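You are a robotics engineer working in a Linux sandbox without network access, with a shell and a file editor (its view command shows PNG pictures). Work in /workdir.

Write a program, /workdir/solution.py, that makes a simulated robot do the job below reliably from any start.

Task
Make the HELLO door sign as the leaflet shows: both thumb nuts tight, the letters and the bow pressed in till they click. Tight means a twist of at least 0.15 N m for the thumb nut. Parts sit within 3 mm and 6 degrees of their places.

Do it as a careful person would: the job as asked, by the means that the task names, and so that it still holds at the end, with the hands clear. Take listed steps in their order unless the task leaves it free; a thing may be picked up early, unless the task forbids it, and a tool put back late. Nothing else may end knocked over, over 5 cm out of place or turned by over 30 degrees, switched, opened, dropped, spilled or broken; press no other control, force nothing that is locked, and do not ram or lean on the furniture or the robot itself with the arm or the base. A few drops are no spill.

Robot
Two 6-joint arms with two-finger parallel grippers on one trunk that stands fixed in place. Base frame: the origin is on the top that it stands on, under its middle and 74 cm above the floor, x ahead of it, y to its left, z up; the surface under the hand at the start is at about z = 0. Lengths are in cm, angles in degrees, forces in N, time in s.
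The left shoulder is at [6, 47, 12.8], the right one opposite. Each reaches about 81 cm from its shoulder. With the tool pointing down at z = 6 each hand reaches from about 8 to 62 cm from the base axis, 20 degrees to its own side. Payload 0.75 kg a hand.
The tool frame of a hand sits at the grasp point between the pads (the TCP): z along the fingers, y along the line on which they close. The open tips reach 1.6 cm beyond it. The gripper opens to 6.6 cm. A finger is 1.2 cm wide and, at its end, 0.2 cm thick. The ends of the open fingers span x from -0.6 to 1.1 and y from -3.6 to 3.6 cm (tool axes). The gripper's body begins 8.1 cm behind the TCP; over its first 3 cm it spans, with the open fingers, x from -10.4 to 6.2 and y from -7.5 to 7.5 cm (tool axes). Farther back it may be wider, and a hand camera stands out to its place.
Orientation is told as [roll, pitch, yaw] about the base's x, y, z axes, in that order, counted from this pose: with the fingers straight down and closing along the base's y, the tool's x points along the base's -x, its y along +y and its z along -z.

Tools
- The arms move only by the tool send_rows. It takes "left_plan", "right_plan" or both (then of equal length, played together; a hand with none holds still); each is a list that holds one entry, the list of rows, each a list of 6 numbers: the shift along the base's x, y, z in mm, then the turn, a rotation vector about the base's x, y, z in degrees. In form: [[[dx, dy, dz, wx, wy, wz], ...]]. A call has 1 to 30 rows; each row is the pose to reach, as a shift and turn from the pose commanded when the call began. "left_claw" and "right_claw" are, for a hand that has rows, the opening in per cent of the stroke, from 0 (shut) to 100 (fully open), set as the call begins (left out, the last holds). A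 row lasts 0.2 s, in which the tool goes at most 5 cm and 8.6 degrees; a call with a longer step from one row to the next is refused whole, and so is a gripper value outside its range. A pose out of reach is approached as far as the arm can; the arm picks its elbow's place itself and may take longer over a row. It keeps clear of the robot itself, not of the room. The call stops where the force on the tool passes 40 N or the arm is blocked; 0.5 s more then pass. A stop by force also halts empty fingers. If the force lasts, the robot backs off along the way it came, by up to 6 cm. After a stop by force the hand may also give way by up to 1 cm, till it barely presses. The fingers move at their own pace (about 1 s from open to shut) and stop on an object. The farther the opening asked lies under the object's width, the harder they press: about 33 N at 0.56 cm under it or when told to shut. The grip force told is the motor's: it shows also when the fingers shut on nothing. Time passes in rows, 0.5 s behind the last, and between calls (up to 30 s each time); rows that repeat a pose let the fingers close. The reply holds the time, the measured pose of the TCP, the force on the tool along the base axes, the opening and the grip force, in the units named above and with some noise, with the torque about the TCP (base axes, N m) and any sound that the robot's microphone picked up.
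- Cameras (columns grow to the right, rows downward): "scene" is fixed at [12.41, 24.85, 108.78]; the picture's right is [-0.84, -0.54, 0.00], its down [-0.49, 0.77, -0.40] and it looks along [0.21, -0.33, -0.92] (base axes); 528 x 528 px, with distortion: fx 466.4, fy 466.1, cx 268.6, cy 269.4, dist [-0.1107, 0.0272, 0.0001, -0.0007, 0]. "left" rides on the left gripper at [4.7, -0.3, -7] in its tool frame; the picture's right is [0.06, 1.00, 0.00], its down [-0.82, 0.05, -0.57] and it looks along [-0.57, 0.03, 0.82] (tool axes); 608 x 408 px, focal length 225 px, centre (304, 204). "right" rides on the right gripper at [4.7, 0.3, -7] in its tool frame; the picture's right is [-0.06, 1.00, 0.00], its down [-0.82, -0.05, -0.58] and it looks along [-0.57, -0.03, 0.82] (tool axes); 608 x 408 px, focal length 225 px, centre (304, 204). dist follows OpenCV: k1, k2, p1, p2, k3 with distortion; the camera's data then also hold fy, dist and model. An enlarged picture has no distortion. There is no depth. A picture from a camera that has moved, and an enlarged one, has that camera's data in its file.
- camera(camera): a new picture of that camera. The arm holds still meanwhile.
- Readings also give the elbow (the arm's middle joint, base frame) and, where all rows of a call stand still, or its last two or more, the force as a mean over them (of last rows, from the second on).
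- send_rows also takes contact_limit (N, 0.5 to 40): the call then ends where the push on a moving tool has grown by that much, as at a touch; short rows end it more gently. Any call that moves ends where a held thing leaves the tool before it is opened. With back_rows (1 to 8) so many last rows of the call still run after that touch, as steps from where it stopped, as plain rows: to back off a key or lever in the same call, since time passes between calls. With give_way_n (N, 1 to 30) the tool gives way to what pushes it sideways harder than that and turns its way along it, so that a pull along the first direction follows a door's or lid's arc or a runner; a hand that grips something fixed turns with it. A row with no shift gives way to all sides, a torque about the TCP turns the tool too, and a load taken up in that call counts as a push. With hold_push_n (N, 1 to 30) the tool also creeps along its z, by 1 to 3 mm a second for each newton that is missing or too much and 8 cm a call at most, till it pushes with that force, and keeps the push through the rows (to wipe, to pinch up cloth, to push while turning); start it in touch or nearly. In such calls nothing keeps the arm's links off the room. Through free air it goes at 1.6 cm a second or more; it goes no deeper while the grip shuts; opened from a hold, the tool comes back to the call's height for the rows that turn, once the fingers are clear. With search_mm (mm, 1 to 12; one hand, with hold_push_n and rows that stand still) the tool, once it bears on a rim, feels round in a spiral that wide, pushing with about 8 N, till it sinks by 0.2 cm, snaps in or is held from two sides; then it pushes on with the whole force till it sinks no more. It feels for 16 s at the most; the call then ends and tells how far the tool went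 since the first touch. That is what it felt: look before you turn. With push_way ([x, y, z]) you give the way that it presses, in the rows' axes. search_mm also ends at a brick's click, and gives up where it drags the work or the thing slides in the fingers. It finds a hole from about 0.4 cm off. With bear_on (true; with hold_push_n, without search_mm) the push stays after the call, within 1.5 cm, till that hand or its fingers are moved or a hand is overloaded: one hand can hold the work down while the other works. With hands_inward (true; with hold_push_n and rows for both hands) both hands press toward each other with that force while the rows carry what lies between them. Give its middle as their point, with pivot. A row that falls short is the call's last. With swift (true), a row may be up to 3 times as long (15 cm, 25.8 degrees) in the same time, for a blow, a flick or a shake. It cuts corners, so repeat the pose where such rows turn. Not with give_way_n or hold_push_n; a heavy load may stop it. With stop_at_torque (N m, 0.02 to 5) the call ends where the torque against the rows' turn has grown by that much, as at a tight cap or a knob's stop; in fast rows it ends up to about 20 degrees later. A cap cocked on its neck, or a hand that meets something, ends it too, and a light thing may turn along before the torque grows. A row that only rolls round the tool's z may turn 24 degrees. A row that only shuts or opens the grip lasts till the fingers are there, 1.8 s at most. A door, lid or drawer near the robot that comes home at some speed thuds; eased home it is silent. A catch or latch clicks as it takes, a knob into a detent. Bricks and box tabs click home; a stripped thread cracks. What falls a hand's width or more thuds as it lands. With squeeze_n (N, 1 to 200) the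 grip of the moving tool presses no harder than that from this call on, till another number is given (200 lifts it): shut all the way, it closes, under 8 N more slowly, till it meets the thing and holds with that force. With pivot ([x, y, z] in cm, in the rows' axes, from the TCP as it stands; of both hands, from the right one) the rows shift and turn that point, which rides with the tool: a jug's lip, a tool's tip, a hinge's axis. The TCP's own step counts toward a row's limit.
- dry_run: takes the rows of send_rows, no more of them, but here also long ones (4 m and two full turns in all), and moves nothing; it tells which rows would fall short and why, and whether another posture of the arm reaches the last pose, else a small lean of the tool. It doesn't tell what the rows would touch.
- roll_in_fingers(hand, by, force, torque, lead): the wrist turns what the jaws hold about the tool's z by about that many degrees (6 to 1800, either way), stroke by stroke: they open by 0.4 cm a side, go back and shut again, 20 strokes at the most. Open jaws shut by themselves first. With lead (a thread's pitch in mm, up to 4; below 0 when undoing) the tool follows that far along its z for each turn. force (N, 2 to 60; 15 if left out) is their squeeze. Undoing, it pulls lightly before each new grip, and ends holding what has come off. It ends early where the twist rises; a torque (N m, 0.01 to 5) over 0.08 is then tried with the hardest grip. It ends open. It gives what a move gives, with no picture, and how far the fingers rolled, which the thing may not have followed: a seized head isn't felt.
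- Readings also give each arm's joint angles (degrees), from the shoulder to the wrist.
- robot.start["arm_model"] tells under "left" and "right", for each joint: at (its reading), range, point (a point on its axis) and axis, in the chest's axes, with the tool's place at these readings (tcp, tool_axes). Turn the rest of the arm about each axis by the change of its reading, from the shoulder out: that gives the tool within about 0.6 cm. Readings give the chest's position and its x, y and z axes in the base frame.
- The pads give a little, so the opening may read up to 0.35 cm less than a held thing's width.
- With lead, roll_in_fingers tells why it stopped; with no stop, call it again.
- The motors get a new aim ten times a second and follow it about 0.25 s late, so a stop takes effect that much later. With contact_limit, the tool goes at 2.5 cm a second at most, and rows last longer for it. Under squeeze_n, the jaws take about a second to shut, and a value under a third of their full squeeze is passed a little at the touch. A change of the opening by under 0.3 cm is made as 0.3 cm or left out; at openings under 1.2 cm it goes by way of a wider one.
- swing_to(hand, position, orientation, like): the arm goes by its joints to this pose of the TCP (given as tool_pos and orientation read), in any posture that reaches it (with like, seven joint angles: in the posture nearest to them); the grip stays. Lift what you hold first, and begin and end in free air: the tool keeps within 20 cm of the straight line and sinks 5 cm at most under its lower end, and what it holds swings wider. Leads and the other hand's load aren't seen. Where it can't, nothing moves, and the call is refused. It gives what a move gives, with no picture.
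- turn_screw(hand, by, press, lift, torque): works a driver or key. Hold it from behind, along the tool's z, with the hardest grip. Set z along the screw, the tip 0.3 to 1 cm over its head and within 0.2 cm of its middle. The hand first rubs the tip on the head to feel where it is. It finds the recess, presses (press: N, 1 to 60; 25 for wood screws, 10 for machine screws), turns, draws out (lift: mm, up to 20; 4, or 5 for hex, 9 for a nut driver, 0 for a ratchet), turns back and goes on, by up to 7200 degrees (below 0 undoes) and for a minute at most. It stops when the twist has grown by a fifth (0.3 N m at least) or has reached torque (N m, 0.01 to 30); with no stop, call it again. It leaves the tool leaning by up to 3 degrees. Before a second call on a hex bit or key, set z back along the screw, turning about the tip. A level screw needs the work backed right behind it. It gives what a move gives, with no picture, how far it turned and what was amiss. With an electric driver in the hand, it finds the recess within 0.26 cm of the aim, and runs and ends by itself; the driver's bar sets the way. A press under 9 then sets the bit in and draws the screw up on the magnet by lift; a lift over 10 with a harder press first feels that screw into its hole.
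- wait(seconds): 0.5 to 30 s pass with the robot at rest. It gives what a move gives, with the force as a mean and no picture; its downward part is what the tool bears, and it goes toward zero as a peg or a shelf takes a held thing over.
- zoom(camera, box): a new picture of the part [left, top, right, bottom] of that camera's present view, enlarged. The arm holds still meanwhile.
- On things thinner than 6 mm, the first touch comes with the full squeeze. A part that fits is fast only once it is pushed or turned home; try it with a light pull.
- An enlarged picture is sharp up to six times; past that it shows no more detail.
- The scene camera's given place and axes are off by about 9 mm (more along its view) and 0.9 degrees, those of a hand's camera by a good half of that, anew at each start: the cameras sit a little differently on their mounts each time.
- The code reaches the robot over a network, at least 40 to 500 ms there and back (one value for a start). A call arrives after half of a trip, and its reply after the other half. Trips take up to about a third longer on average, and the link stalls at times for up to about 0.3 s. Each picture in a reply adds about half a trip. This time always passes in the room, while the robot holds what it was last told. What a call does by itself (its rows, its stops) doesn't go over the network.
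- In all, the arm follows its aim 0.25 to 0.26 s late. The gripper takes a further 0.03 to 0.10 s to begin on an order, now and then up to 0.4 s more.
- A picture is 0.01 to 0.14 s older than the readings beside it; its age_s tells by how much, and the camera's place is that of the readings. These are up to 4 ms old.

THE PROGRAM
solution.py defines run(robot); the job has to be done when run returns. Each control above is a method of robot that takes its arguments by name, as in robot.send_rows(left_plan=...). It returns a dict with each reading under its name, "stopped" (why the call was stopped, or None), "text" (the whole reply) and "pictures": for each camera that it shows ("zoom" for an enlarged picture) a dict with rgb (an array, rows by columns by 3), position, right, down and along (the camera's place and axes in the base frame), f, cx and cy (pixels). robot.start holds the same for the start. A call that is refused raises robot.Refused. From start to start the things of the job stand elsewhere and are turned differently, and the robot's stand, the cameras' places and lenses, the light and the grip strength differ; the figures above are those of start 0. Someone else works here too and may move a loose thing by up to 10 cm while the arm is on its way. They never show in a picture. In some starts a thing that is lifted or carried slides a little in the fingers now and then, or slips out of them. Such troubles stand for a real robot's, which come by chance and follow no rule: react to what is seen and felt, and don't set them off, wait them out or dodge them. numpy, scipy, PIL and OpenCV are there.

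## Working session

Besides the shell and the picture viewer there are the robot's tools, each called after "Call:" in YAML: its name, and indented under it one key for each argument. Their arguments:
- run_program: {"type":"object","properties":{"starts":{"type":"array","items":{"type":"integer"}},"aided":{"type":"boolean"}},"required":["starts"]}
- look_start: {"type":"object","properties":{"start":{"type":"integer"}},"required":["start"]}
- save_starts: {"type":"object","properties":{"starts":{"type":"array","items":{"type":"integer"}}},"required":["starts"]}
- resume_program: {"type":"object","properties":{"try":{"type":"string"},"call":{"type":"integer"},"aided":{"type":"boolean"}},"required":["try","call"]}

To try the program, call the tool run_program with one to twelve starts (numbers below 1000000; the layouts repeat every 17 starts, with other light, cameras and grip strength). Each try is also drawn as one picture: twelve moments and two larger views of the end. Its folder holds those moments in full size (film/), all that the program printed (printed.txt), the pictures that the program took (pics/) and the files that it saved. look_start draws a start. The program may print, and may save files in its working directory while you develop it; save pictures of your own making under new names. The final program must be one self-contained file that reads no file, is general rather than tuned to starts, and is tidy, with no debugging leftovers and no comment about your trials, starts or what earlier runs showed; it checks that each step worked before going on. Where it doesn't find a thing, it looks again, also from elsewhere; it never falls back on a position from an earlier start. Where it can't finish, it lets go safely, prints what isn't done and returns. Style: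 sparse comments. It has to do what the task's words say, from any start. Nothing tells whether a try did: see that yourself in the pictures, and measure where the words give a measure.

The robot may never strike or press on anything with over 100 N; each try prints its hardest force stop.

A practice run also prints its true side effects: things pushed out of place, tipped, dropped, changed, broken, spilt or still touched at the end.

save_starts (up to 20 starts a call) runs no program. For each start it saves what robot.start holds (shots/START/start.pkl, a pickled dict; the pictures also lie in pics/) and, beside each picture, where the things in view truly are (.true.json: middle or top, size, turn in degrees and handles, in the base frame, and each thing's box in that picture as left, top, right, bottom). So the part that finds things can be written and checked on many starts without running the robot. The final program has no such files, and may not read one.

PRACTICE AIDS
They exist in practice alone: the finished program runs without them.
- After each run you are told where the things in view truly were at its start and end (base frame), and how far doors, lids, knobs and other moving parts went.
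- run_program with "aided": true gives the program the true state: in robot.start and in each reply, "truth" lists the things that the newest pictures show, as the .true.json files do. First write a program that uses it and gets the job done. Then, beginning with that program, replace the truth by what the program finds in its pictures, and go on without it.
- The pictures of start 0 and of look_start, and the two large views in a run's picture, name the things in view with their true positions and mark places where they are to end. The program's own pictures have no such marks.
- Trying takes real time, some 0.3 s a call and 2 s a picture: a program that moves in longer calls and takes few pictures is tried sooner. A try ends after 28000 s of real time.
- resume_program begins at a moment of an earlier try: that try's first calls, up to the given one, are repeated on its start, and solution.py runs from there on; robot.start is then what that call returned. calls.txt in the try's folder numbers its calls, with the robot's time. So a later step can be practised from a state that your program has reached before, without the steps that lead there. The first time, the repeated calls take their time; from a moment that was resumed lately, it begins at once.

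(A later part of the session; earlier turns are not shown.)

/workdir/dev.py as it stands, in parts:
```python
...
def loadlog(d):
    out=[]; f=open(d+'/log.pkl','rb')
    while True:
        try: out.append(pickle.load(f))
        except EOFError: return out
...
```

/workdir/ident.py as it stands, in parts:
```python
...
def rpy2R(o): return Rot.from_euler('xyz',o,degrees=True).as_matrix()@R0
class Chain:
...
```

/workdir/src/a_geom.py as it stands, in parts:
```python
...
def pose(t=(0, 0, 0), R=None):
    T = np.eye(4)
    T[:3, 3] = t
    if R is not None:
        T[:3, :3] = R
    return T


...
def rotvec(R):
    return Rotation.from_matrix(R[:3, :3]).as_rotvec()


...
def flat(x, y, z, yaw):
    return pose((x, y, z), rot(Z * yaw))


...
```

```bash
cd /workdir && cat src/a_geom.py src/b_vision.py src/c_shapes.py
```

```text
"""Builds the HELLO door sign: plank, thumb nuts, letters, leaf spray, bow.

Lengths are in cm, angles in radians unless named otherwise. Poses are 4 x 4 matrices.
"""
import cv2
import numpy as np
from scipy.spatial.transform import Rotation

DEG = np.pi / 180
X, Y, Z = np.eye(3)


# ---------------------------------------------------------------- poses

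def pose(t=(0, 0, 0), R=None):
    T = np.eye(4)
    T[:3, 3] = t
    if R is not None:
        T[:3, :3] = R
    return T


def rot(v):
    return cv2.Rodrigues(np.asarray(v, float))[0]


def rotvec(R):
    return Rotation.from_matrix(R[:3, :3]).as_rotvec()


def turn(v):
    return pose(R=rot(v))


def inv(T):
    return pose(-T[:3, :3].T @ T[:3, 3], T[:3, :3].T)


def apply(T, P):
    return np.asarray(P, float) @ T[:3, :3].T + T[:3, 3]


def step(v):
    return pose(v[:3], rot(v[3:]))


def gap(A, B):
    """B as seen from A: shift and rotation vector."""
    D = inv(A) @ B
    return np.r_[D[:3, 3], rotvec(D)]


def norm(v):
    return float(np.linalg.norm(v))


def unit(v):
    return np.asarray(v, float) / norm(v)


def align(a, b):
    """The least rotation that takes direction a to b."""
    axis = np.cross(a, b)
    return rot(axis / max(norm(axis), 1e-9) * np.arctan2(norm(axis), np.dot(a, b)))


def heading(T):
    return np.arctan2(T[1, 0] - T[0, 1], T[0, 0] + T[1, 1])


def flat(x, y, z, yaw):
    return pose((x, y, z), rot(Z * yaw))


def lean(T):
    return np.arccos(np.clip(abs(T[2, 2]), 0, 1))


# ---------------------------------------------------------------- pictures and outline fitting

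class Picture:
    def __init__(self, data):
        self.rgb = np.asarray(data["rgb"], np.float32)
        self.size = np.array(self.rgb.shape[1::-1])
        self.f = float(data["f"])
        self.centre = np.array([data["cx"], data["cy"]], float) - 0.5
        axes = np.array([data["right"], data["down"], data["along"]], float).T
        self.given = pose(data["position"], Rotation.from_matrix(axes).as_matrix())
        self.pose = self.given
        self.smooth = cv2.GaussianBlur(self.rgb, (0, 0), 0.7)
        self.hidden = np.zeros(self.rgb.shape[:2], np.uint8)

    def pixel(self, Q):
        return self.f * Q[..., :2] / np.maximum(Q[..., 2:], 0.3) + self.centre

    def project(self, P):
        return self.pixel(apply(inv(self.pose), P))

    def ray(self, uv):
        return unit(self.pose[:3, :3] @ np.r_[(np.asarray(uv) - self.centre) / self.f, 1])

    def on_level(self, uv, z):
        d, p = self.ray(uv), self.pose[:3, 3]
        return p + d * (z - p[2]) / d[2]

    def sees(self, uv, mask, margin=4):
        ok = np.all((uv > margin) & (uv < self.size - 1 - margin), axis=-1)
        ij = np.clip(uv, 0, self.size - 1).round().astype(int)
        return ok & (mask[ij[..., 1], ij[..., 0]] == 0)


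def read(image, uv):
    uv = uv.astype(np.float32)
    return cv2.remap(image, uv[..., 0], uv[..., 1], cv2.INTER_LINEAR, borderMode=cv2.BORDER_REPLICATE)


class Shape:
    """Flat faces (each a list of rings) whose outline shows as a step in the tint given."""

    def __init__(self, faces, tint, sheets=(), lines=None, weight=1.0):
        self.tint, self.weight = np.array(tint, np.float32), weight
        self.faces = [[np.asarray(r, float) for r in f] for f in list(faces) + list(sheets)]
        self.two_sided = np.arange(len(self.faces)) >= len(faces)
        self.lines = None if lines is None else np.asarray(lines, float)
        rings = [r for f in self.faces for r in f]
        self.a = np.concatenate(rings)
        self.b = np.concatenate([np.roll(r, -1, 0) for r in rings])
        self.owner = np.concatenate([[i] * sum(map(len, f)) for i, f in enumerate(self.faces)])
        self.normal = np.array([np.cross(f[0], np.roll(f[0], -1, 0)).sum(0) for f in self.faces])
        self.anchor = np.array([f[0].mean(0) for f in self.faces])
        middles = np.round((self.a + self.b) * 500)
        self.edge_id = np.unique(middles, axis=0, return_inverse=True)[1].ravel()
        self.middle = (self.a.min(0) + self.a.max(0)) / 2

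    def facing(self, T):
        eye = inv(T)[:3, 3]
        return self.two_sided | (((eye - self.anchor) * self.normal).sum(1) > 0)

    def draw(self, mask, pic, T):
        T = inv(pic.pose) @ T
        for face, front in zip(self.faces, self.facing(T)):
            if front:
                rings = [np.clip(pic.pixel(apply(T, r)), -8000, 8000) for r in face]
                cv2.fillPoly(mask, [(r * 8).astype(np.int32) for r in rings], 1, shift=3)
        return mask

    @staticmethod
    def spread(pic, T, a, b, spacing):
        """Points along the segments: in the shape's frame, in the picture, and the normals there."""
        n = np.ceil(np.linalg.norm(b - a, axis=1) / 1.5).astype(int)
        i = np.repeat(np.arange(len(a)), n)
        d = (b - a)[i] / n[i, None]
        a = a[i] + d * (np.arange(len(i)) - np.repeat(np.cumsum(n) - n, n))[:, None]
        qa, qb = apply(T, a), apply(T, a + d)
        ua, ub = pic.pixel(qa), pic.pixel(qb)
        length = np.linalg.norm(ub - ua, axis=1)
        near = np.all((np.maximum(ua, ub) > 0) & (np.minimum(ua, ub) < pic.size), axis=1)
        use = near & (np.minimum(qa[:, 2], qb[:, 2]) > 1)
        n = np.where(use, np.floor(length / spacing + np.arange(len(a)) * 0.618 % 1), 0).astype(int)
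        i = np.repeat(np.arange(len(a)), n)
        s = (np.arange(len(i)) - np.repeat(np.cumsum(n) - n, n) + 0.5) / n[i]
        P = a[i] + d[i] * s[:, None]
        along = (ub - ua)[i] / length[i, None]
        return P, pic.pixel(apply(T, P)), along[:, ::-1] * (1, -1)

    def outline(self, pic, T, mask, spacing):
        front = self.facing(T)[self.owner]
        first = np.flatnonzero(front)[np.unique(self.edge_id[front], return_index=True)[1]]
        P, uv, n = self.spread(pic, T, self.a[first], self.b[first], spacing)
        keep = pic.sees(uv, mask)
        P, uv, n = P[keep], uv[keep], n[keep]
        if not len(P):
            return P, uv, n
        a = pic.pixel(apply(T, self.a[front])).astype(np.float32)
        b = pic.pixel(apply(T, self.b[front])).astype(np.float32)
        starts = np.flatnonzero(np.diff(self.owner[front], prepend=-1))
        probe = np.r_[uv + 0.05 * n, uv - 0.05 * n].astype(np.float32)
        px, py = probe[:, :1], probe[:, 1:]
        rise = b[:, 1] - a[:, 1]
        slope = (b[:, 0] - a[:, 0]) / np.where(rise == 0, 1, rise)
        crossed = ((a[:, 1] > py) != (b[:, 1] > py)) & (px < a[:, 0] + (py - a[:, 1]) * slope)
        plus, minus = np.logical_xor.reduceat(crossed, starts, axis=1).any(1).reshape(2, -1)
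        keep = plus != minus
        return P[keep], uv[keep], (n * np.where(plus, -1, 1)[:, None])[keep]


def profiles(pic, uv, n, reach):
    t = np.arange(-reach - 4, reach + 5.0)
    line = uv[:, None] + t[None, :, None] * n[:, None]
    side = (n[:, ::-1] * (1, -1))[:, None] * 1.5
    colour = (read(pic.smooth, line) + read(pic.smooth, line + side) + read(pic.smooth, line - side)) / 3
    return t, line, colour


def peaks(response, sharp, t, least):
    """The three best peaks of each row: where they lie, and how much each counts."""
    inner = response[:, 1:-1]
    top = np.where((inner > response[:, :-2]) & (inner >= response[:, 2:]), inner, 0)
    k = np.argsort(-top, axis=1)[:, :3]
    rows = np.arange(len(top))[:, None]
    strength = top[rows, k]
    k = k + 1
    lo, mid, hi = (sharp[rows, k + d] for d in (-1, 0, 1))
    fine = np.clip((hi - lo) / (2 * np.maximum(2 * mid - lo - hi, 0.3 * np.abs(hi - lo) + 1e-6)), -1, 1)
    return t[k] + fine, np.where(strength > least, strength / (strength + 3 * least), 0)


def find_steps(pic, mask, uv, n, reach, tint):
    t, line, colour = profiles(pic, uv, n, reach)
    level = np.log(colour + 10) @ tint
    response = (level[:, :-4] + level[:, 1:-3] - level[:, 3:-1] - level[:, 4:]) / 2
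    sharp = np.linalg.norm(colour[:, 1:-3] - colour[:, 3:-1], axis=2)
    seen = pic.sees(line, mask, 0)
    return peaks(response * (seen[:, :-4] & seen[:, 4:]), sharp, t[2:-2], 0.04)


def find_lines(pic, mask, uv, n, reach):
    t, line, colour = profiles(pic, uv, n, reach + 2)
    level = np.log(colour.mean(2) + 10)
    core = (level[:, 3:-5] + 2 * level[:, 4:-4] + level[:, 5:-3]) / 4
    response = np.minimum(level[:, :-8], level[:, 8:]) - core
    seen = pic.sees(line, mask, 0)
    return peaks(response * (seen[:, :-8] & seen[:, 8:]), -core, t[4:-4], 0.015)


class Sight:
    """One shape in one picture; `covers` lists (shape, pose) pairs that may hide it."""

    def __init__(self, pic, shape, covers=(), offset=None):
        self.pic, self.shape = pic, shape
        self.offset = np.eye(4) if offset is None else offset
        self.mask = pic.hidden
        if covers:
            mask = np.zeros_like(pic.hidden)
            for other, T in covers:
                other.draw(mask, pic, T)
            self.mask = pic.hidden | cv2.dilate(mask, np.ones((7, 7), np.uint8))

    def measure(self, T, reach, spacing):
        pic, shape = self.pic, self.shape
        T = inv(pic.pose) @ T @ self.offset
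        parts = []
        P, uv, n = shape.outline(pic, T, self.mask, spacing)
        if len(P):
            parts.append((P, uv, n) + find_steps(pic, self.mask, uv, n, reach, shape.tint))
        if shape.lines is not None:
            P, uv, n = shape.spread(pic, T, shape.lines[:, 0], shape.lines[:, 1], spacing)
            keep = pic.sees(uv, self.mask)
            P, uv, n = P[keep], uv[keep], n[keep]
            if len(P):
                parts.append((P, uv, n) + find_lines(pic, self.mask, uv, n, reach))
        if not parts:
            return 0
        P, uv, self.n, self.found, self.strength = (np.concatenate(x) for x in zip(*parts))
        self.P = apply(self.offset, P)
        self.found = self.found + (uv * self.n).sum(1)[:, None]
        return len(P)

    def residuals(self, T, scale):
        """Misses in pixels, their weights, and their change with a step of the pose."""
        T = inv(self.pic.pose) @ T
        Q = apply(T, self.P)
        miss = self.found - (self.pic.pixel(Q) * self.n).sum(1)[:, None]
        weight = self.strength / (1 + (miss / scale) ** 2) ** 2
        rows, best = np.arange(len(Q)), weight.argmax(1)
        g = np.c_[self.n, -(self.n * Q[:, :2]).sum(1) / Q[:, 2]] * (self.pic.f / Q[:, 2:])
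        g = g @ T[:3, :3]
        return miss[rows, best], weight[rows, best], np.c_[g, np.cross(self.P, g)]


class Fit:
    """A pose, the share of the outline found there, and the uncertainty (cm, rad; own axes)."""

    def __init__(self, T, share=0.0, count=0, info=None):
        self.T, self.share, self.count = T, share, count
        self.sd = np.full(6, 9.0) if info is None else np.sqrt(np.diag(np.linalg.inv(info)))


def fit(sights, T, sd, reaches=(12, 6, 3, 3), prior=None, spacing=5):
    """Moves pose T until the outlines lie on the edges seen; sd tells how far the prior may be off."""
    prior = T if prior is None else prior
    firm = np.diag(1 / np.asarray(sd, float) ** 2)
    for reach in reaches:
        seen = [s for s in sights if s.measure(T, reach, spacing * (1.6 if reach > 4 else 1))]
        if not seen:
            return Fit(T)
        for scale in np.maximum(reach * np.array([0.8, 0.6, 0.45, 0.35]), 1.2):
            info, pull = firm.copy(), firm @ gap(T, prior)
            misses = []
            for s in seen:
                miss, weight, J = s.residuals(T, scale)
                misses.append(np.where(weight > 0, np.abs(miss), 99))
                weight = weight * s.shape.weight / scale ** 2
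                info += J.T @ (J * weight[:, None])
                pull += J.T @ (weight * miss)
            T = T @ step(np.linalg.solve(info, pull))
    misses = np.concatenate(misses)
    return Fit(T, float(np.mean(1 / (1 + (misses / 1.8) ** 4))), len(misses), info)


def slide(sights, T, span, turns=(0,), keep=1):
    """The poses near T, shifted across the view by up to span and turned about z, that suit the picture best."""
    pic = sights[0].pic
    centre = sights[0].shape.middle
    depth = apply(inv(pic.pose) @ T, centre)[2]
    reach = span * pic.f / depth
    shrink = max(1.0, reach / 22)
    small = cv2.resize(pic.rgb, None, fx=1 / shrink, fy=1 / shrink, interpolation=cv2.INTER_AREA)
    small = np.log(cv2.GaussianBlur(small, (0, 0), 1.0) + 10)
    cover = cv2.resize(sights[0].mask.astype(np.float32), small.shape[1::-1], interpolation=cv2.INTER_AREA)
    clear = cv2.dilate(cover, np.ones((5, 5), np.uint8)) < 0.1
    slopes = []
    for s in sights:
        level = small @ s.shape.tint
        g = np.dstack([cv2.Sobel(level, cv2.CV_32F, 1, 0), cv2.Sobel(level, cv2.CV_32F, 0, 1)]) * clear[..., None]
        slopes.append(np.pad(g / (np.linalg.norm(g, axis=2, keepdims=True) + 0.25), ((1, 1), (1, 1), (0, 0))))
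    axis = np.arange(-round(reach / shrink), round(reach / shrink) + 1)
    shifts = np.stack(np.meshgrid(axis, axis), -1).reshape(-1, 2)
    found = []
    for angle in turns:
        U = T @ pose(centre) @ turn(Z * angle) @ pose(-centre)
        score, count = np.zeros(len(shifts)), 1
        for s, g in zip(sights, slopes):
            _, uv, n = s.shape.outline(pic, inv(pic.pose) @ U @ s.offset, np.zeros_like(s.mask), max(6, 2 * shrink))
            if len(uv):
                seen = read(g, (uv[None] + 0.5) / shrink + 0.5 + shifts[:, None])
                score += (np.maximum(-(seen * n).sum(2), 0) ** 2).sum(1)
                count += len(uv)
        best = score.argmax()
        move = pic.pose[:3, :3] @ np.r_[shifts[best] * shrink * depth / pic.f, 0]
        found.append((score[best] / count, pose(move) @ U))
    return [U for _, U in sorted(found, key=lambda f: -f[0])[:keep]]


# ---------------------------------------------------------------- the parts (x reads along the sign, y up the sign)

PINK, BROWN, WHITE = (0.6, -1.2, 0.6), (0.8, -1.3, 0.3), (-0.3, 0.1, 0.6)
GREEN, YELLOW, DARK = (-1.1, 0.9, 0.0), (0.45, 0.35, -0.8), (-0.3, -0.3, -0.1)
WOOD = (0.3, 0.0, -0.7)


def level_ring(ring, z):
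    return np.c_[ring, np.full(len(ring), z)]


def walls(lower, upper):
    return [[[lower[i - 1], lower[i], upper[i], upper[i - 1]]] for i in range(len(lower))]


def prism(ring, z0, z1, holes=()):
    """Faces of an upright prism; ring and holes run anticlockwise."""
    rings = [np.array(ring, float)] + [np.array(h, float)[::-1] for h in holes]
    faces = [[level_ring(r, z1) for r in rings], [level_ring(r[::-1], z0) for r in rings]]
    for r in rings:
        faces += walls(level_ring(r, z0), level_ring(r, z1))
    return faces


def lathe(profile, sides, at=(0, 0)):
    """Faces of a turned body, from (radius, z) pairs going up."""
    rings = [level_ring(circle(r, sides) + at, z) for r, z in profile]
    faces = [[rings[-1]], [rings[0][::-1]]]
    for lower, upper in zip(rings, rings[1:]):
        faces += walls(lower, upper)
    return faces


def circle(radius, sides):
    a = np.arange(sides) * 2 * np.pi / sides
    return radius * np.c_[np.cos(a), np.sin(a)]


def box(w, h, cut=0.0):
    w, h = w / 2, h / 2
    half = [(w - cut, -h), (w, cut - h), (w, h - cut), (w - cut, h)] if cut else [(w, -h), (w, h)]
    return np.r_[half, -np.array(half)]


def grown(ring, by):
    ring = np.array(ring, float)
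    d = np.roll(ring, -1, 0) - ring
    n = d[:, ::-1] * (1, -1) / np.linalg.norm(d, axis=1)[:, None]
    before = np.roll(n, 1, 0)
    return ring + by * (n + before) / (1 + (n * before).sum(1))[:, None]
```

```bash
cd /workdir && cat devv.py dev.py g_round.py exp_lib.py exp_log.py ident.py mont.py
```

```text
import sys,os
from dev import *
for _f in sorted(glob.glob('/workdir/src/[a-c]*.py')): exec(compile(open(_f).read(),_f,'exec'))
from scipy.optimize import least_squares
np.set_printoptions(precision=3,suppress=True,linewidth=200)
def P_(f): return Picture(loadpic(f))
def darkmask(pic,th=45):
    m=(pic.smooth.max(2)<th).astype(np.uint8)
    m=cv2.morphologyEx(m,cv2.MORPH_OPEN,np.ones((7,7),np.uint8))
    pic.hidden=cv2.dilate(m,np.ones((13,13),np.uint8)); return pic
def overlay(items,scale=1,img=None):
    pic=items[0][0].pic
    im=cv2.resize(pic.rgb.astype(np.uint8),None,fx=scale,fy=scale,interpolation=cv2.INTER_CUBIC)
    im[cv2.resize(items[0][0].mask,None,fx=scale,fy=scale,interpolation=cv2.INTER_NEAREST)>0,2]=110
    for s,T in items:
        if not s.measure(T,3,5): continue
        miss,w,J=s.residuals(T,1.2); uv=pic.project(apply(T,s.P))
        for p,m,ww in zip(uv,miss,w):
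            c=(0,255,0) if ww>0 and abs(m)<1 else (255,255,0) if ww>0 and abs(m)<2 else (255,0,0)
            cv2.circle(im,tuple((((p+.5)*scale-.5)*8).astype(int)),8,c,-1,cv2.LINE_AA,3)
    return im
def bundle(make,g,views,rounds=(6,4,3,3),gsd=0.3,verbose=True):
    """views: list of dict(pic,T,covers?); make(g)->list of shapes. joint refinement of geometry g and poses"""
    g=np.array(g,float); g0=g.copy()
    for reach in rounds:
        shapes=make(g); pert=[make(g+np.eye(len(g))[k]*1e-3) for k in range(len(g))]
        H=np.eye(len(g))/gsd**2; b=H@(g0-g); rec=[]
        for v in views:
            S=[Sight(v['pic'],s,v.get('covers',())) for s in shapes]
            f=fit(S,v['T'],v.get('sd',[2,2,2,.3,.3,.3]),(reach,reach)); v['T']=f.T; v['fit']=f; v['S']=S
            A=np.eye(6)*1e-2; B=np.zeros((6,len(g))); C=np.zeros((len(g),len(g))); ra=np.zeros(6); rc=np.zeros(len(g))
            for si,s in enumerate(S):
                if not s.measure(f.T,reach,4): continue
                miss,w,J=s.residuals(f.T,max(1.2,reach*.4)); w=w*s.shape.weight
                def segs(sh): return (sh.a,sh.b) if sh.lines is None else (np.r_[sh.a,sh.lines[:,0]],np.r_[sh.b,sh.lines[:,1]])
                a,bb=segs(s.shape); d=bb-a
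                tt=np.clip(((s.P[:,None]-a)*d).sum(2)/((d*d).sum(1)+1e-12),0,1); e=np.linalg.norm(a+tt[...,None]*d-s.P[:,None],axis=2).argmin(1); tt=tt[np.arange(len(e)),e][:,None]
                G=np.zeros((len(e),len(g)))
                for k in range(len(g)):
                    a2,b2=segs(pert[k][si]); G[:,k]=(((a2-a)[e]*(1-tt)+(b2-bb)[e]*tt)*J[:,:3]).sum(1)/1e-3
                A+=J.T@(J*w[:,None]);B+=J.T@(G*w[:,None]);C+=G.T@(G*w[:,None]);ra+=J.T@(w*miss);rc+=G.T@(w*miss)
            Ai=np.linalg.inv(A); H+=C-B.T@Ai@B; b+=rc-B.T@Ai@ra
        g=g+np.linalg.solve(H,b)
    if verbose: print('g',g,'\nsd',np.sqrt(np.diag(np.linalg.inv(H))),'\nshare',np.array([v['fit'].share for v in views]).round(2))
    return g
import json, glob, pickle, numpy as np, cv2
from PIL import Image
from mont import mont
def loadpic(f):
    j=json.load(open(f[:-4]+'.json')); j['rgb']=np.array(Image.open(f).convert('RGB')); return j
def Rc(p): return np.array([p['right'],p['down'],p['along']]).T
def proj(p,P):
    q=(np.asarray(P,float)-p['position'])@Rc(p); return np.stack([p['f']*q[...,0]/q[...,2]+p['cx'],p['f']*q[...,1]/q[...,2]+p['cy']],-1)
def loadlog(d):
    out=[]; f=open(d+'/log.pkl','rb')
    while True:
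        try: out.append(pickle.load(f))
        except EOFError: return out
def lastrun(k=1): return sorted(glob.glob('/workdir/runs/*'),key=lambda s:int(s.split('/')[-1].split('_')[0]))[-k]
from devv import *
def make(g):
    gy=g[:5]; sx,sy,sh,sr,py,pw,ph=g[5:]
    lines=[[(-np.sqrt(15.5**2-y*y)+.7,y,0),(np.sqrt(15.5**2-y*y)-.7,y,0)] for y in gy]
    disc=Shape([[level_ring(circle(15.5,96),0)]],WHITE,lines=lines)
    studs=Shape(sum([lathe([(sr,0),(sr,sh-.12),(sr-.09,sh)],12,(k*sx,sy)) for k in(-1,1)],[]),DARK)
    peg=Shape(prism(box(pw,pw)+(0,py),0,ph),WOOD)
    return [disc,studs,peg]
G=[11.5,7,2.5,-6.5,-11,13.1,-2,2.2,.25,8.5,1.4,2.0]
if __name__=='__main__':
    sh=make(G); T0=flat(38,-9,2.0,-np.pi/2); views=[]
    for s in (0,1,2):
        for f in sorted(glob.glob(f'runs/005_start{s}/pics/*right.png'))[7:]:
            pic=darkmask(P_(f)); S=[Sight(pic,x) for x in sh]
            F=fit(S[:1],T0,[1,1,1,.1,.1,.1],(40,30,20,12,6,3)); F=fit(S,F.T,[1,1,1,.1,.1,.1],(6,3,3))
            views.append(dict(pic=pic,T=F.T,fit=F,S=S,f=f))
    print(np.array([v['fit'].share for v in views]).round(2))
    mont([overlay([(s,v['T']) for s in v['S']]) for v in views[::10]],'v/a.png',3)
    good=[v for v in views if v['fit'].share>.7]
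    g=bundle(make,G,good)
    pickle.dump([(v['f'],v['T'],v['pic'].given,v['fit'].sd,v['fit'].share) for v in good],open('v/roundfits.pkl','wb'))
import numpy as np, pickle
from scipy.spatial.transform import Rotation as Rot
R0=np.diag([-1.,1,-1])
def rpy2R(o): return Rot.from_euler('xyz',o,degrees=True).as_matrix()@R0
class Rig:
    def __init__(s,robot):
        s.r=robot; s.last=robot.start; s.log=[]
    def pose(s,h): return np.array(s.last[h+'_tool_pos'],float), rpy2R(s.last[h+'_orientation'])
    def rel(s,h,dp,rv=(0,0,0),step=4.0,astep=8.0,hold=1,**kw):
        dp=np.array(dp,float);rv=np.array(rv,float)
        n=int(max(1,np.ceil(np.linalg.norm(dp)/step),np.ceil(np.linalg.norm(rv)/astep)))
        rows=[list(np.r_[dp*10,rv]*(i+1)/n) for i in range(n)]
        rows+= [rows[-1]]*hold
        r=s.r.send_rows(**{h+'_plan':[rows]},**kw); s.last=r
        return r
    def go(s,h,p,R,it=2,**kw):
        for i in range(it):
            p0,Rm=s.pose(h)
            r=s.rel(h,np.array(p)-p0,Rot.from_matrix(R@Rm.T).as_rotvec(degrees=True),**kw)
            p1,R1=s.pose(h)
            pass
    def pic(s,cam,box=None):
        r=s.r.camera(camera=cam) if box is None else s.r.zoom(camera=cam,box=box)
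        return r
    def zoom_at(s,cam,P,size):
        if cam=='scene':
            c=s.r.start['pictures']['scene']; W,H=528,528
            pos,Rc=np.array(c['position']),np.array([c['right'],c['down'],c['along']]).T
        else:
            c=s.r.start['pictures'][cam]; W,H=608,408
            p0,Rs=np.array(s.r.start[cam+'_tool_pos']),rpy2R(s.r.start[cam+'_orientation'])
            p,R=s.pose(cam); A=R@Rs.T
            pos=p+A@(np.array(c['position'])-p0); Rc=A@np.array([c['right'],c['down'],c['along']]).T
        q=Rc.T@(np.array(P)-pos); x,y=q[:2]/q[2]
        if cam=='scene':
            r2=x*x+y*y; k=1+c['dist'][0]*r2+c['dist'][1]*r2*r2; x*=k;y*=k
        u,v=c['f']*x+c['cx'],c['f']*y+c['cy']; h=max(c['f']*size/q[2]/2,H/12); w=h*W/H
        u=np.clip(u,w,W-w);v=np.clip(v,h,H-h)
        return s.pic(cam,[int(u-w),int(v-h),int(u+w),int(v+h)])
    def view(s,h,P,yaw,back,z,pitch=0,size=7):
        R=rpy2R([0,pitch,yaw]); d=np.array([np.cos(np.radians(yaw)),np.sin(np.radians(yaw)),0])
        p=np.array([P[0],P[1],z])-d*back
        s.go(h,p,R,it=1); s.zoom_at(h,P,size)

class Logged:
    def __init__(s,r):
        s._r=r; s.start=r.start; s.Refused=r.Refused; s._n=0
        s._f=open('log.pkl','wb'); s._put('start',{},r.start)
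    def _put(s,name,kw,r):
        import pickle
        r={k:v for k,v in r.items()}
        r['pictures']={c:{k:v for k,v in p.items() if k!='rgb'} for c,p in r.get('pictures',{}).items()}
        pickle.dump((name,kw,r),s._f); s._f.flush()
    def __getattr__(s,name):
        def f(**kw):
            s._n+=1
            r=getattr(s._r,name)(**kw); s._put(name,kw,r); return r
        return f
from dev import *
from scipy.spatial.transform import Rotation as Rot
R0=np.diag([-1.,1,-1])
def rpy2R(o): return Rot.from_euler('xyz',o,degrees=True).as_matrix()@R0
class Chain:
    def __init__(s,start,h):
        m=start['arm_model'][h]; ix=[0,1,3,4,5,6]
        s.q0=np.radians(m['at'])[ix]; s.p=np.array(m['point'])[ix]+[0,0,12.8]; s.a=np.array(m['axis'])[ix]; s.a/=np.linalg.norm(s.a,axis=1)[:,None]
        s.tcp=np.array(m['tcp'])+[0,0,12.8]; s.R=Rot.from_matrix(np.array(m['tool_axes']).T).as_matrix()
    def fk(s,q):
        R=np.eye(3);t=np.zeros(3);A=[];P=[]
        for i in range(6):
            A.append(R@s.a[i]);P.append(R@s.p[i]+t)
            r=Rot.from_rotvec(s.a[i]*(q[i]-s.q0[i])).as_matrix()
            t=t+R@(s.p[i]-r@s.p[i]);R=R@r
        p=R@s.tcp+t;A=np.array(A);P=np.array(P)
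        return p,R@s.R,np.r_[np.cross(A,p-P).T,A.T]
    def ik(s,p,R,q):
        q=q.copy()
        for i in range(8):
            p1,R1,J=s.fk(q); q+=np.linalg.solve(J,np.r_[p-p1,Rot.from_matrix(R@R1.T).as_rotvec()])
        return q
if __name__=='__main__':
  np.set_printoptions(precision=2,suppress=True,linewidth=200)
  for d in ('runs/005_start0','runs/005_start1','runs/005_start2'):
    L=loadlog(d); st=L[0][2]; ch=Chain(st,'right')
    E=[]; X=[];Y=[]
    cp,cR=np.array(st['right_tool_pos']),rpy2R(st['right_orientation']); ok=True; seg=0;S=[]
    for n,kw,r in L[1:]:
        if n!='send_rows' or 'right_plan' not in kw: continue
        extra=[l for l in r['text'].split('\n') if not l.startswith(('time','left','right','chest'))]
        if extra: print(r['stopped'],extra, r['right_joint angles']); seg+=1
        q=np.radians(r['right_joint angles'])[[0,1,3,4,5,6]]
        p,R,J=ch.fk(q); pm,Rm=np.array(r['right_tool_pos']),rpy2R(r['right_orientation'])
        E.append(np.r_[p-pm,Rot.from_matrix(R@Rm.T).as_rotvec(degrees=True)])
        row=np.array(kw['right_plan'][0][-1]); cp=cp+row[:3]/10; cR=Rot.from_rotvec(row[3:],degrees=True).as_matrix()@cR
        if extra: cp,cR=pm,Rm
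        qm=ch.ik(pm,Rm,q); qc=ch.ik(cp,cR,q)
        tau=J.T@np.r_[np.array(r['right_ft_force'])/100,r['right_wrist_torque']]
        X.append(np.degrees(qc-qm));Y.append(tau);S.append(seg)
    E=np.array(E);print('fk err',E.mean(0),E.std(0))
    X=np.array(X);Y=np.array(Y);S=np.array(S)
    m=S==np.bincount(S).argmax(); print('seg',np.bincount(S).argmax(),m.sum())
    for j in range(6):
        a=np.polyfit(X[m,j],Y[m,j],1); print(j,'k Nm/rad',a[0]*57.3,'off',a[1],'res',np.std(Y[m,j]-np.polyval(a,X[m,j])).round(3),'dq range',np.percentile(X[m,j],[3,50,97]),'tau',np.percentile(Y[:,j],[3,50,97]))
    pickle.dump((X,Y,S),open('v/id%s.pkl'%d[-1],'wb'))
import sys
from PIL import Image, ImageDraw
def mont(files, out, cols=2, scale=1.0, labels=True):
    ims=[Image.open(f).convert('RGB') if isinstance(f,str) else Image.fromarray(f) for f in files]
    ims=[i.resize((int(i.width*scale),int(i.height*scale)),Image.LANCZOS) for i in ims]
    w=max(i.width for i in ims);h=max(i.height for i in ims)
    rows=(len(ims)+cols-1)//cols
    M=Image.new('RGB',(w*cols,h*rows))
    for k,i in enumerate(ims):
        M.paste(i,((k%cols)*w,(k//cols)*h))
        if labels and isinstance(files[k],str): ImageDraw.Draw(M).text(((k%cols)*w+3,(k//cols)*h+3),'/'.join(files[k].split('/')[-3:]),fill=(0,255,255))
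    M.save(out)
if __name__=='__main__':
    mont(sys.argv[4:],sys.argv[1],int(sys.argv[2]),float(sys.argv[3]))
```

View /workdir/start0/pics/000_scene.png

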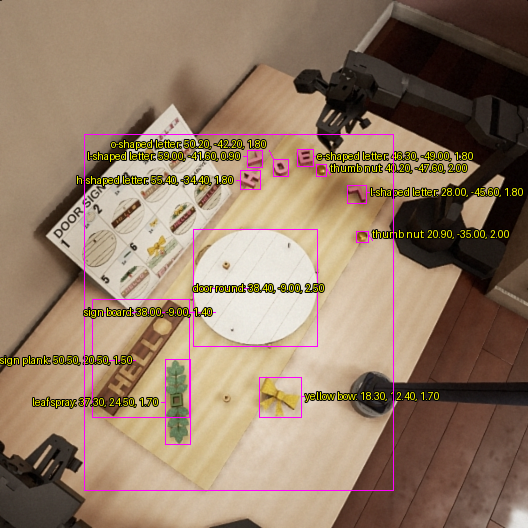

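```bash
cd /workdir && ls runs runs/002_start0/pics runs/005_start0/pics | head -150 | tr '\n' ' '; cat solution.py | tail -20; cat shots/0/pics/*scene*.true.json | head -c 2500
```

```text
runs: 002_start0 003_start0 004_start0 005_start0 005_start1 005_start2 006_start0  runs/002_start0/pics: 000_left.json 000_left.png 000_right.json 000_right.png 000_scene.json 000_scene.png 001_zoom.json 001_zoom.png 002_zoom.json 002_zoom.png 003_zoom.json 003_zoom.png 004_zoom.json 004_zoom.png 005_zoom.json 005_zoom.png 006_zoom.json 006_zoom.png 007_zoom.json 007_zoom.png 008_zoom.json 008_zoom.png  runs/005_start0/pics: 000_left.json 000_left.png 000_right.json 000_right.png 000_scene.json 000_scene.png 005_right.json 005_right.png 007_right.json 007_right.png 010_right.json 010_right.png 012_right.json 012_right.png 014_right.json 014_right.png 017_right.json 017_right.png 020_right.json 020_right.png 028_right.json 028_right.png 031_right.json 031_right.png 039_right.json 039_right.png 042_right.json 042_right.png 050_right.json 050_right.png 053_right.json 053_right.png 061_right.json 061_right.png 064_right.json 064_right.png 072_right.json 072_right.png 075_right.json 075_right.png 083_right.json 083_right.png 086_right.json 086_right.png 094_right.json 094_right.png 097_right.json 097_right.png 105_right.json 105_right.png 108_right.json 108_right.png 116_right.json 116_right.png 118_right.json 118_right.png 126_right.json 126_right.png 129_right.json 129_right.png 137_right.json 137_right.png 139_right.json 139_right.png 147_right.json 147_right.png 149_right.json 149_right.png 157_right.json 157_right.png 160_right.json 160_right.png 167_right.json 167_right.png 173_left.json 173_left.png 175_left.json 175_left.png 178_left.json 178_left.png 180_left.json 180_left.png 182_left.json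 182_left.png 184_left.json 184_left.png         pickle.dump((name,kw,r),s._f); s._f.flush()
    def __getattr__(s,name):
        def f(**kw):
            s._n+=1
            r=getattr(s._r,name)(**kw); s._put(name,kw,r); return r
        return f
def run(robot):
    robot=Logged(robot)
    g=Rig(robot)
    g.go('right',[38,-15,9],rpy2R([0,0,0]),it=1)
    for k in range(8): robot.wait(seconds=1.0)
    for k in range(14): g.rel('right',[0,0,0],hold=2)
    for k in range(4): robot.wait(seconds=1.0)
    for k in range(6): g.rel('right',[0,0,0],hold=20)
    for k in range(6): robot.send_rows(right_plan=[[[0,0,0,0,0,0]]*3],contact_limit=30)
    for ax in range(6):
        for sg in (1,-1,-1,1):
            for k in range(6):
                v=np.zeros(6); v[ax]=sg*(0.3 if ax<3 else 0.6)
                g.rel('right',v[:3],v[3:],hold=2)
{"time_s": 0.0, "things": [{"name": "sign plank", "centre": [50.5, 20.5, 1.5], "size": [29.6, 5.8, 1.2], "yaw": -90.0, "tilt": 0, "foot_top_z": [0.9, 2.1], "box": [92, 299, 189, 417]}, {"name": "leaf spray", "centre": [37.3, 24.5, 1.7], "size": [18.8, 5.4, 1.6], "yaw": -52.0, "tilt": 0, "foot_top_z": [0.9, 2.5], "box": [165, 359, 190, 444]}, {"name": "thumb nut", "centre": [40.2, -47.6, 2.0], "size": [2.6, 2.6, 2.2], "yaw": 76.0, "tilt": 0, "foot_top_z": [0.9, 3.1], "box": [316, 164, 326, 176]}, {"name": "thumb nut", "centre": [20.9, -35.0, 2.0], "size": [2.6, 2.6, 2.2], "yaw": 80.0, "tilt": 0, "foot_top_z": [0.9, 3.1], "box": [356, 231, 368, 242]}, {"name": "h-shaped letter", "centre": [55.4, -34.4, 1.8], "size": [3.6, 4.4, 1.7], "yaw": 94.0, "tilt": 0, "foot_top_z": [0.9, 2.6], "box": [240, 170, 260, 189]}, {"name": "e-shaped letter", "centre": [46.3, -49.0, 1.8], "size": [3.6, 4.4, 1.7], "yaw": -136.0, "tilt": 0, "foot_top_z": [0.9, 2.6], "box":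 [297, 149, 313, 166]}, {"name": "l-shaped letter", "centre": [59.0, -41.6, 0.9], "size": [3.6, 4.4, 1.7], "yaw": -36.0, "tilt": 0, "foot_top_z": [0.0, 1.7], "box": [247, 150, 262, 167]}, {"name": "l-shaped letter", "centre": [28.0, -45.6, 1.8], "size": [3.6, 4.4, 1.7], "yaw": 47.0, "tilt": 0, "foot_top_z": [0.9, 2.6], "box": [347, 185, 366, 203]}, {"name": "o-shaped letter", "centre": [50.2, -42.2, 1.8], "size": [3.6, 4.4, 1.7], "yaw": 53.0, "tilt": 0, "foot_top_z": [0.9, 2.6], "box": [273, 159, 288, 176]}, {"name": "yellow bow", "centre": [18.3, 12.4, 1.7], "size": [9.2, 6.8, 3.7], "yaw": -173.0, "tilt": 24, "foot_top_z": [-1.8, 5.3], "box": [259, 377, 301, 417]}, {"name": "door round", "centre": [38.4, -9.0, 2.5], "size": [31.0, 32.8, 3.4], "yaw": -90.0, "tilt": 0, "foot_top_z": [0.8, 4.2], "box": [193, 229, 317, 346]}, {"name": "sign board", "centre": [38.0, -9.0, 1.4], "size": [92.0, 35.0, 2.7], "yaw": -90.0, "tilt": 0, "foot_top_z": [0.0, 2.7], "box": [84, 134, 393, 490]}]}
```

```bash
cd /workdir && python3 mont.py v/a.png 3 0.9 runs/002_start0/pics/00[1-6]_zoom.png && python3 mont.py v/b.png 3 0.8 runs/004_start0/pics/0{12,14,19,23,26,30,40,52,60}_*.png; ls runs/004_start0/pics | grep png | tr '\n' ' '
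```

```text
000_left.png 000_right.png 000_scene.png 001_zoom.png 002_zoom.png 003_zoom.png 004_zoom.png 005_zoom.png 006_zoom.png 007_zoom.png 008_zoom.png 012_zoom.png 014_zoom.png 016_zoom.png 019_zoom.png 021_zoom.png 023_zoom.png 026_zoom.png 028_zoom.png 030_zoom.png 033_zoom.png 038_zoom.png 040_zoom.png 042_zoom.png 045_zoom.png 047_zoom.png 050_zoom.png 052_zoom.png 054_zoom.png 057_zoom.png 059_zoom.png 061_zoom.png 064_zoom.png 066_zoom.png 068_zoom.png Traceback (most recent call last):
  File "/workdir/mont.py", line 14, in <module>
    mont(sys.argv[4:],sys.argv[1],int(sys.argv[2]),float(sys.argv[3]))
    ~~~~^^^^^^^^^^^^^^^^^^^^^^^^^^^^^^^^^^^^^^^^^^^^^^^^^^^^^^^^^^^^^^
  File "/workdir/mont.py", line 4, in mont
    ims=[Image.open(f).convert('RGB') if isinstance(f,str) else Image.fromarray(f) for f in files]
         ~~~~~~~~~~^^^
    fp = builtins.open(filename, "rb")
FileNotFoundError: [Errno 2] No such file or directory: 'runs/004_start0/pics/060_*.png'
```

View /workdir/v/a.png

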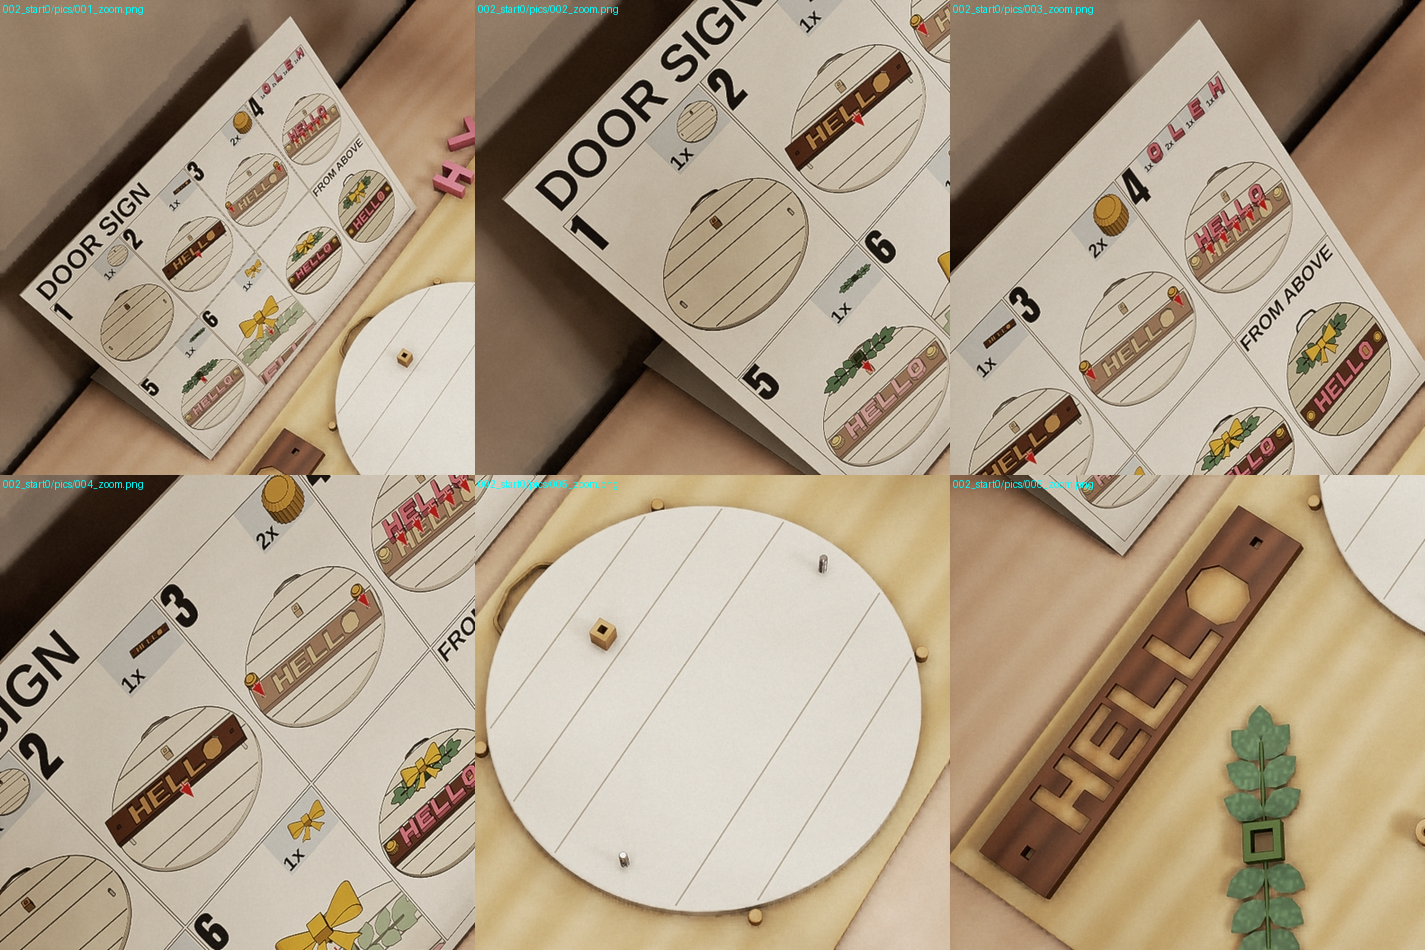

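```bash
cd /workdir && cat > an1.py <<'E'
from devv import *
from ident import Chain,rpy2R
D=pickle.load(open('v/roundfits.pkl','rb'))
for s in (0,1,2):
    d=f'runs/005_start{s}'; L=loadlog(d); ch=Chain(L[0][2],'right')
    Tr=flat(38,-9,2.0,-np.pi/2)
    rows=[]
    for f,T,given,sd,share in D:
        if d not in f: continue
        k=int(f.split('/')[-1][:3])
        # find last reading before call k
        j=k
        while 'right_tool_pos' not in L[j][2]: j-=1
        r=L[j][2]; tool=pose(r['right_tool_pos'],rpy2R(r['right_orientation']))
        camtrue=Tr@inv(T)@given
        mount=inv(tool)@given
        tooltrue=camtrue@inv(mount)
        e=np.r_[tooltrue[:3,3]-tool[:3,3],rotvec(tooltrue[:3,:3]@tool[:3,:3].T)/DEG]
        g=gap(tool,tooltrue); g[3:]/=DEG
        print(k,np.array(r['right_tool_pos']).round(0),np.array(r['right_orientation']).round(0),'base',e.round(2),'tool',g.round(1),(sd[3:].max()/DEG).round(2))
    print(mount.round(3))
E
python3 an1.py
```

```text
20 [ 43. -16.  11.] [ -3.  -4. 106.] base [ 0.61  0.68 -1.13 -1.21  0.78 -3.14] tool [-0.4 -0.7  1.2 -0.8  1.1  3.2] 0.08
28 [33. -8. 12.] [  5.  -2. 140.] base [ 1.16  0.95 -1.29 -1.02  0.43 -3.17] tool [ 0.3 -1.6  1.1 -1.   0.   3.2] 0.08
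31 [33. -8. 14.] [  4.  -3. 139.] base [ 0.24  0.19 -1.09 -1.23 -0.18 -3.22] tool [ 0.1 -0.4  1.1 -0.6  0.7  3.3] 0.2
39 [ 36. -15.  15.] [ 4. -1. 18.] base [-0.18 -0.07 -0.94 -1.24 -0.32 -3.24] tool [ 0.2 -0.1  0.9  1.3 -0.1  3.2] 0.23
42 [ 41. -16.  17.] [-8. -5. -8.] base [ 1.4  -0.72 -1.3  -1.7   0.69 -3.2 ] tool [-1.4 -0.3  1.5  2.1  0.9  2.9] 0.11
50 [ 43. -16.  19.] [-7. -2. -7.] base [ 1.41 -0.63 -1.31 -1.59  1.01 -3.2 ] tool [-1.4 -0.3  1.4  1.8  1.2  3. ] 0.17
53 [ 34. -12.  10.] [ 1.  8. 57.] base [ 1.67 -0.55 -1.05 -1.19  0.39 -3.51] tool [-0.6 -1.7  1.  -0.2  1.2  3.5] 0.29
61 [ 39. -20.  12.] [  5.  -6. 142.] base [ 1.09 -0.72 -0.94 -1.42  0.62 -3.52] tool [ 1.4 -0.2  0.8 -1.1  0.1  3.7] 0.36
64 [ 40. -21.  12.] [  5.  -5. 141.] base [ 0.63 -0.33 -0.9  -1.91 -0.21 -3.15] tool [ 0.8 -0.2  0.8 -1.1  1.1  3.4] 0.1
72 [ 31. -15.  11.] [ -9.   8. 100.] base [ 0.93  0.13 -1.17 -1.99 -0.04 -3.07] tool [-0.1 -0.7  1.3 -0.7  2.4  2.7] 0.09
75 [ 31. -14.  11.] [-10.   9. 100.] base [ 0.44  0.59 -1.23 -1.3   0.19 -3.19] tool [-0.7 -0.3  1.2 -0.9  1.7  2.8] 0.12
83 [39. -4.  8.] [-11.   1.  31.] base [ 0.94  0.12 -1.5  -1.39  0.3  -3.09] tool [-0.9 -0.1  1.5  1.   1.5  2.9] 0.12
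86 [40. -5.  7.] [-12.   2.  31.] base [ 1.61 -0.46 -1.24 -0.72 -0.71 -3.31] tool [-1.2 -1.   1.4  0.9  0.4  3.3] 0.09
94 [ 29. -12.  16.] [  1.  -7. -62.] base [ 0.99  0.23 -1.24 -0.65 -0.91 -3.32] tool [-0.1  1.   1.3 -0.1 -1.1  3.3] 0.1
97 [ 36. -15.  12.] [ 6. 10.  6.] base [ 0.82 -0.12 -0.8  -1.48 -0.22 -3.49] tool [-0.9 -0.3  0.6  0.9 -0.4  3.7] 0.11
105 [38. -7. 14.] [ -4.  -1. -99.] base [ 1.32 -0.08 -1.01 -1.37 -0.3  -3.44] tool [ 0.1  1.4  0.9 -0.4 -1.1  3.5] 0.17
108 [38. -6. 14.] [  -4.   -1. -100.] base [ 1.51 -1.65 -1.28 -0.89  0.63 -3.48] tool [-1.3  1.8  1.2  0.5 -0.8  3.5] 0.24
116 [41. -7. 12.] [-11.   9.  -1.] base [ 1.29 -2.06 -1.19 -0.84  0.39 -3.49] tool [-1.5 -1.8  1.4  0.3  1.1  3.4] 0.24
118 [41. -8.  9.] [-12.  10.   0.] base [ 1.43 -0.76 -1.67 -2.12  1.18 -2.91] tool [-1.7 -0.5  1.5  1.6  1.8  2.9] 0.12
126 [ 39. -19.   9.] [  6.   1. -22.] base [ 0.84 -0.69 -1.16 -2.15  1.04 -2.9 ] tool [-1.1 -0.4  1.1  2.3 -0.2  3. ] 0.12
129 [ 38. -19.   9.] [  6.   1. -23.] base [-0.3  -1.14 -0.94 -0.9   0.95 -3.35] tool [-0.2 -1.3  0.8  1.1  0.2  3.4] 0.12
137 [41. -5. 14.] [ -2.  -3. -98.] base [ 0.39 -1.22 -1.08 -1.06  0.74 -3.33] tool [-1.1  0.6  1.1  0.8 -1.   3.3] 0.09
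139 [41. -5. 13.] [ -2.  -3. -98.] base [ 1.14 -0.87 -1.25 -2.03  0.25 -3.36] tool [-0.6  1.3  1.2  0.2 -1.9  3.4] 0.14
147 [ 34. -39.  27.] [ 1.  4. -0.] base [-0.69  0.18 -0.04 -2.06  0.16 -3.41] tool [0.7 0.2 0.1 1.8 0.1 3.6] 0.14
149 [ 34. -39.  27.] [ 1.  4. -0.] base [ 0.7  -0.07 -0.76 -1.16  1.49 -2.99] tool [-0.8 -0.1  0.7  0.9  1.4  3.1] 0.19Traceback (most recent call last):
  File "/workdir/an1.py", line 13, in <module>
    while 'right_tool_pos' not in L[j][2]: j-=1
                                  ~^^^
IndexError: list index out of range
```

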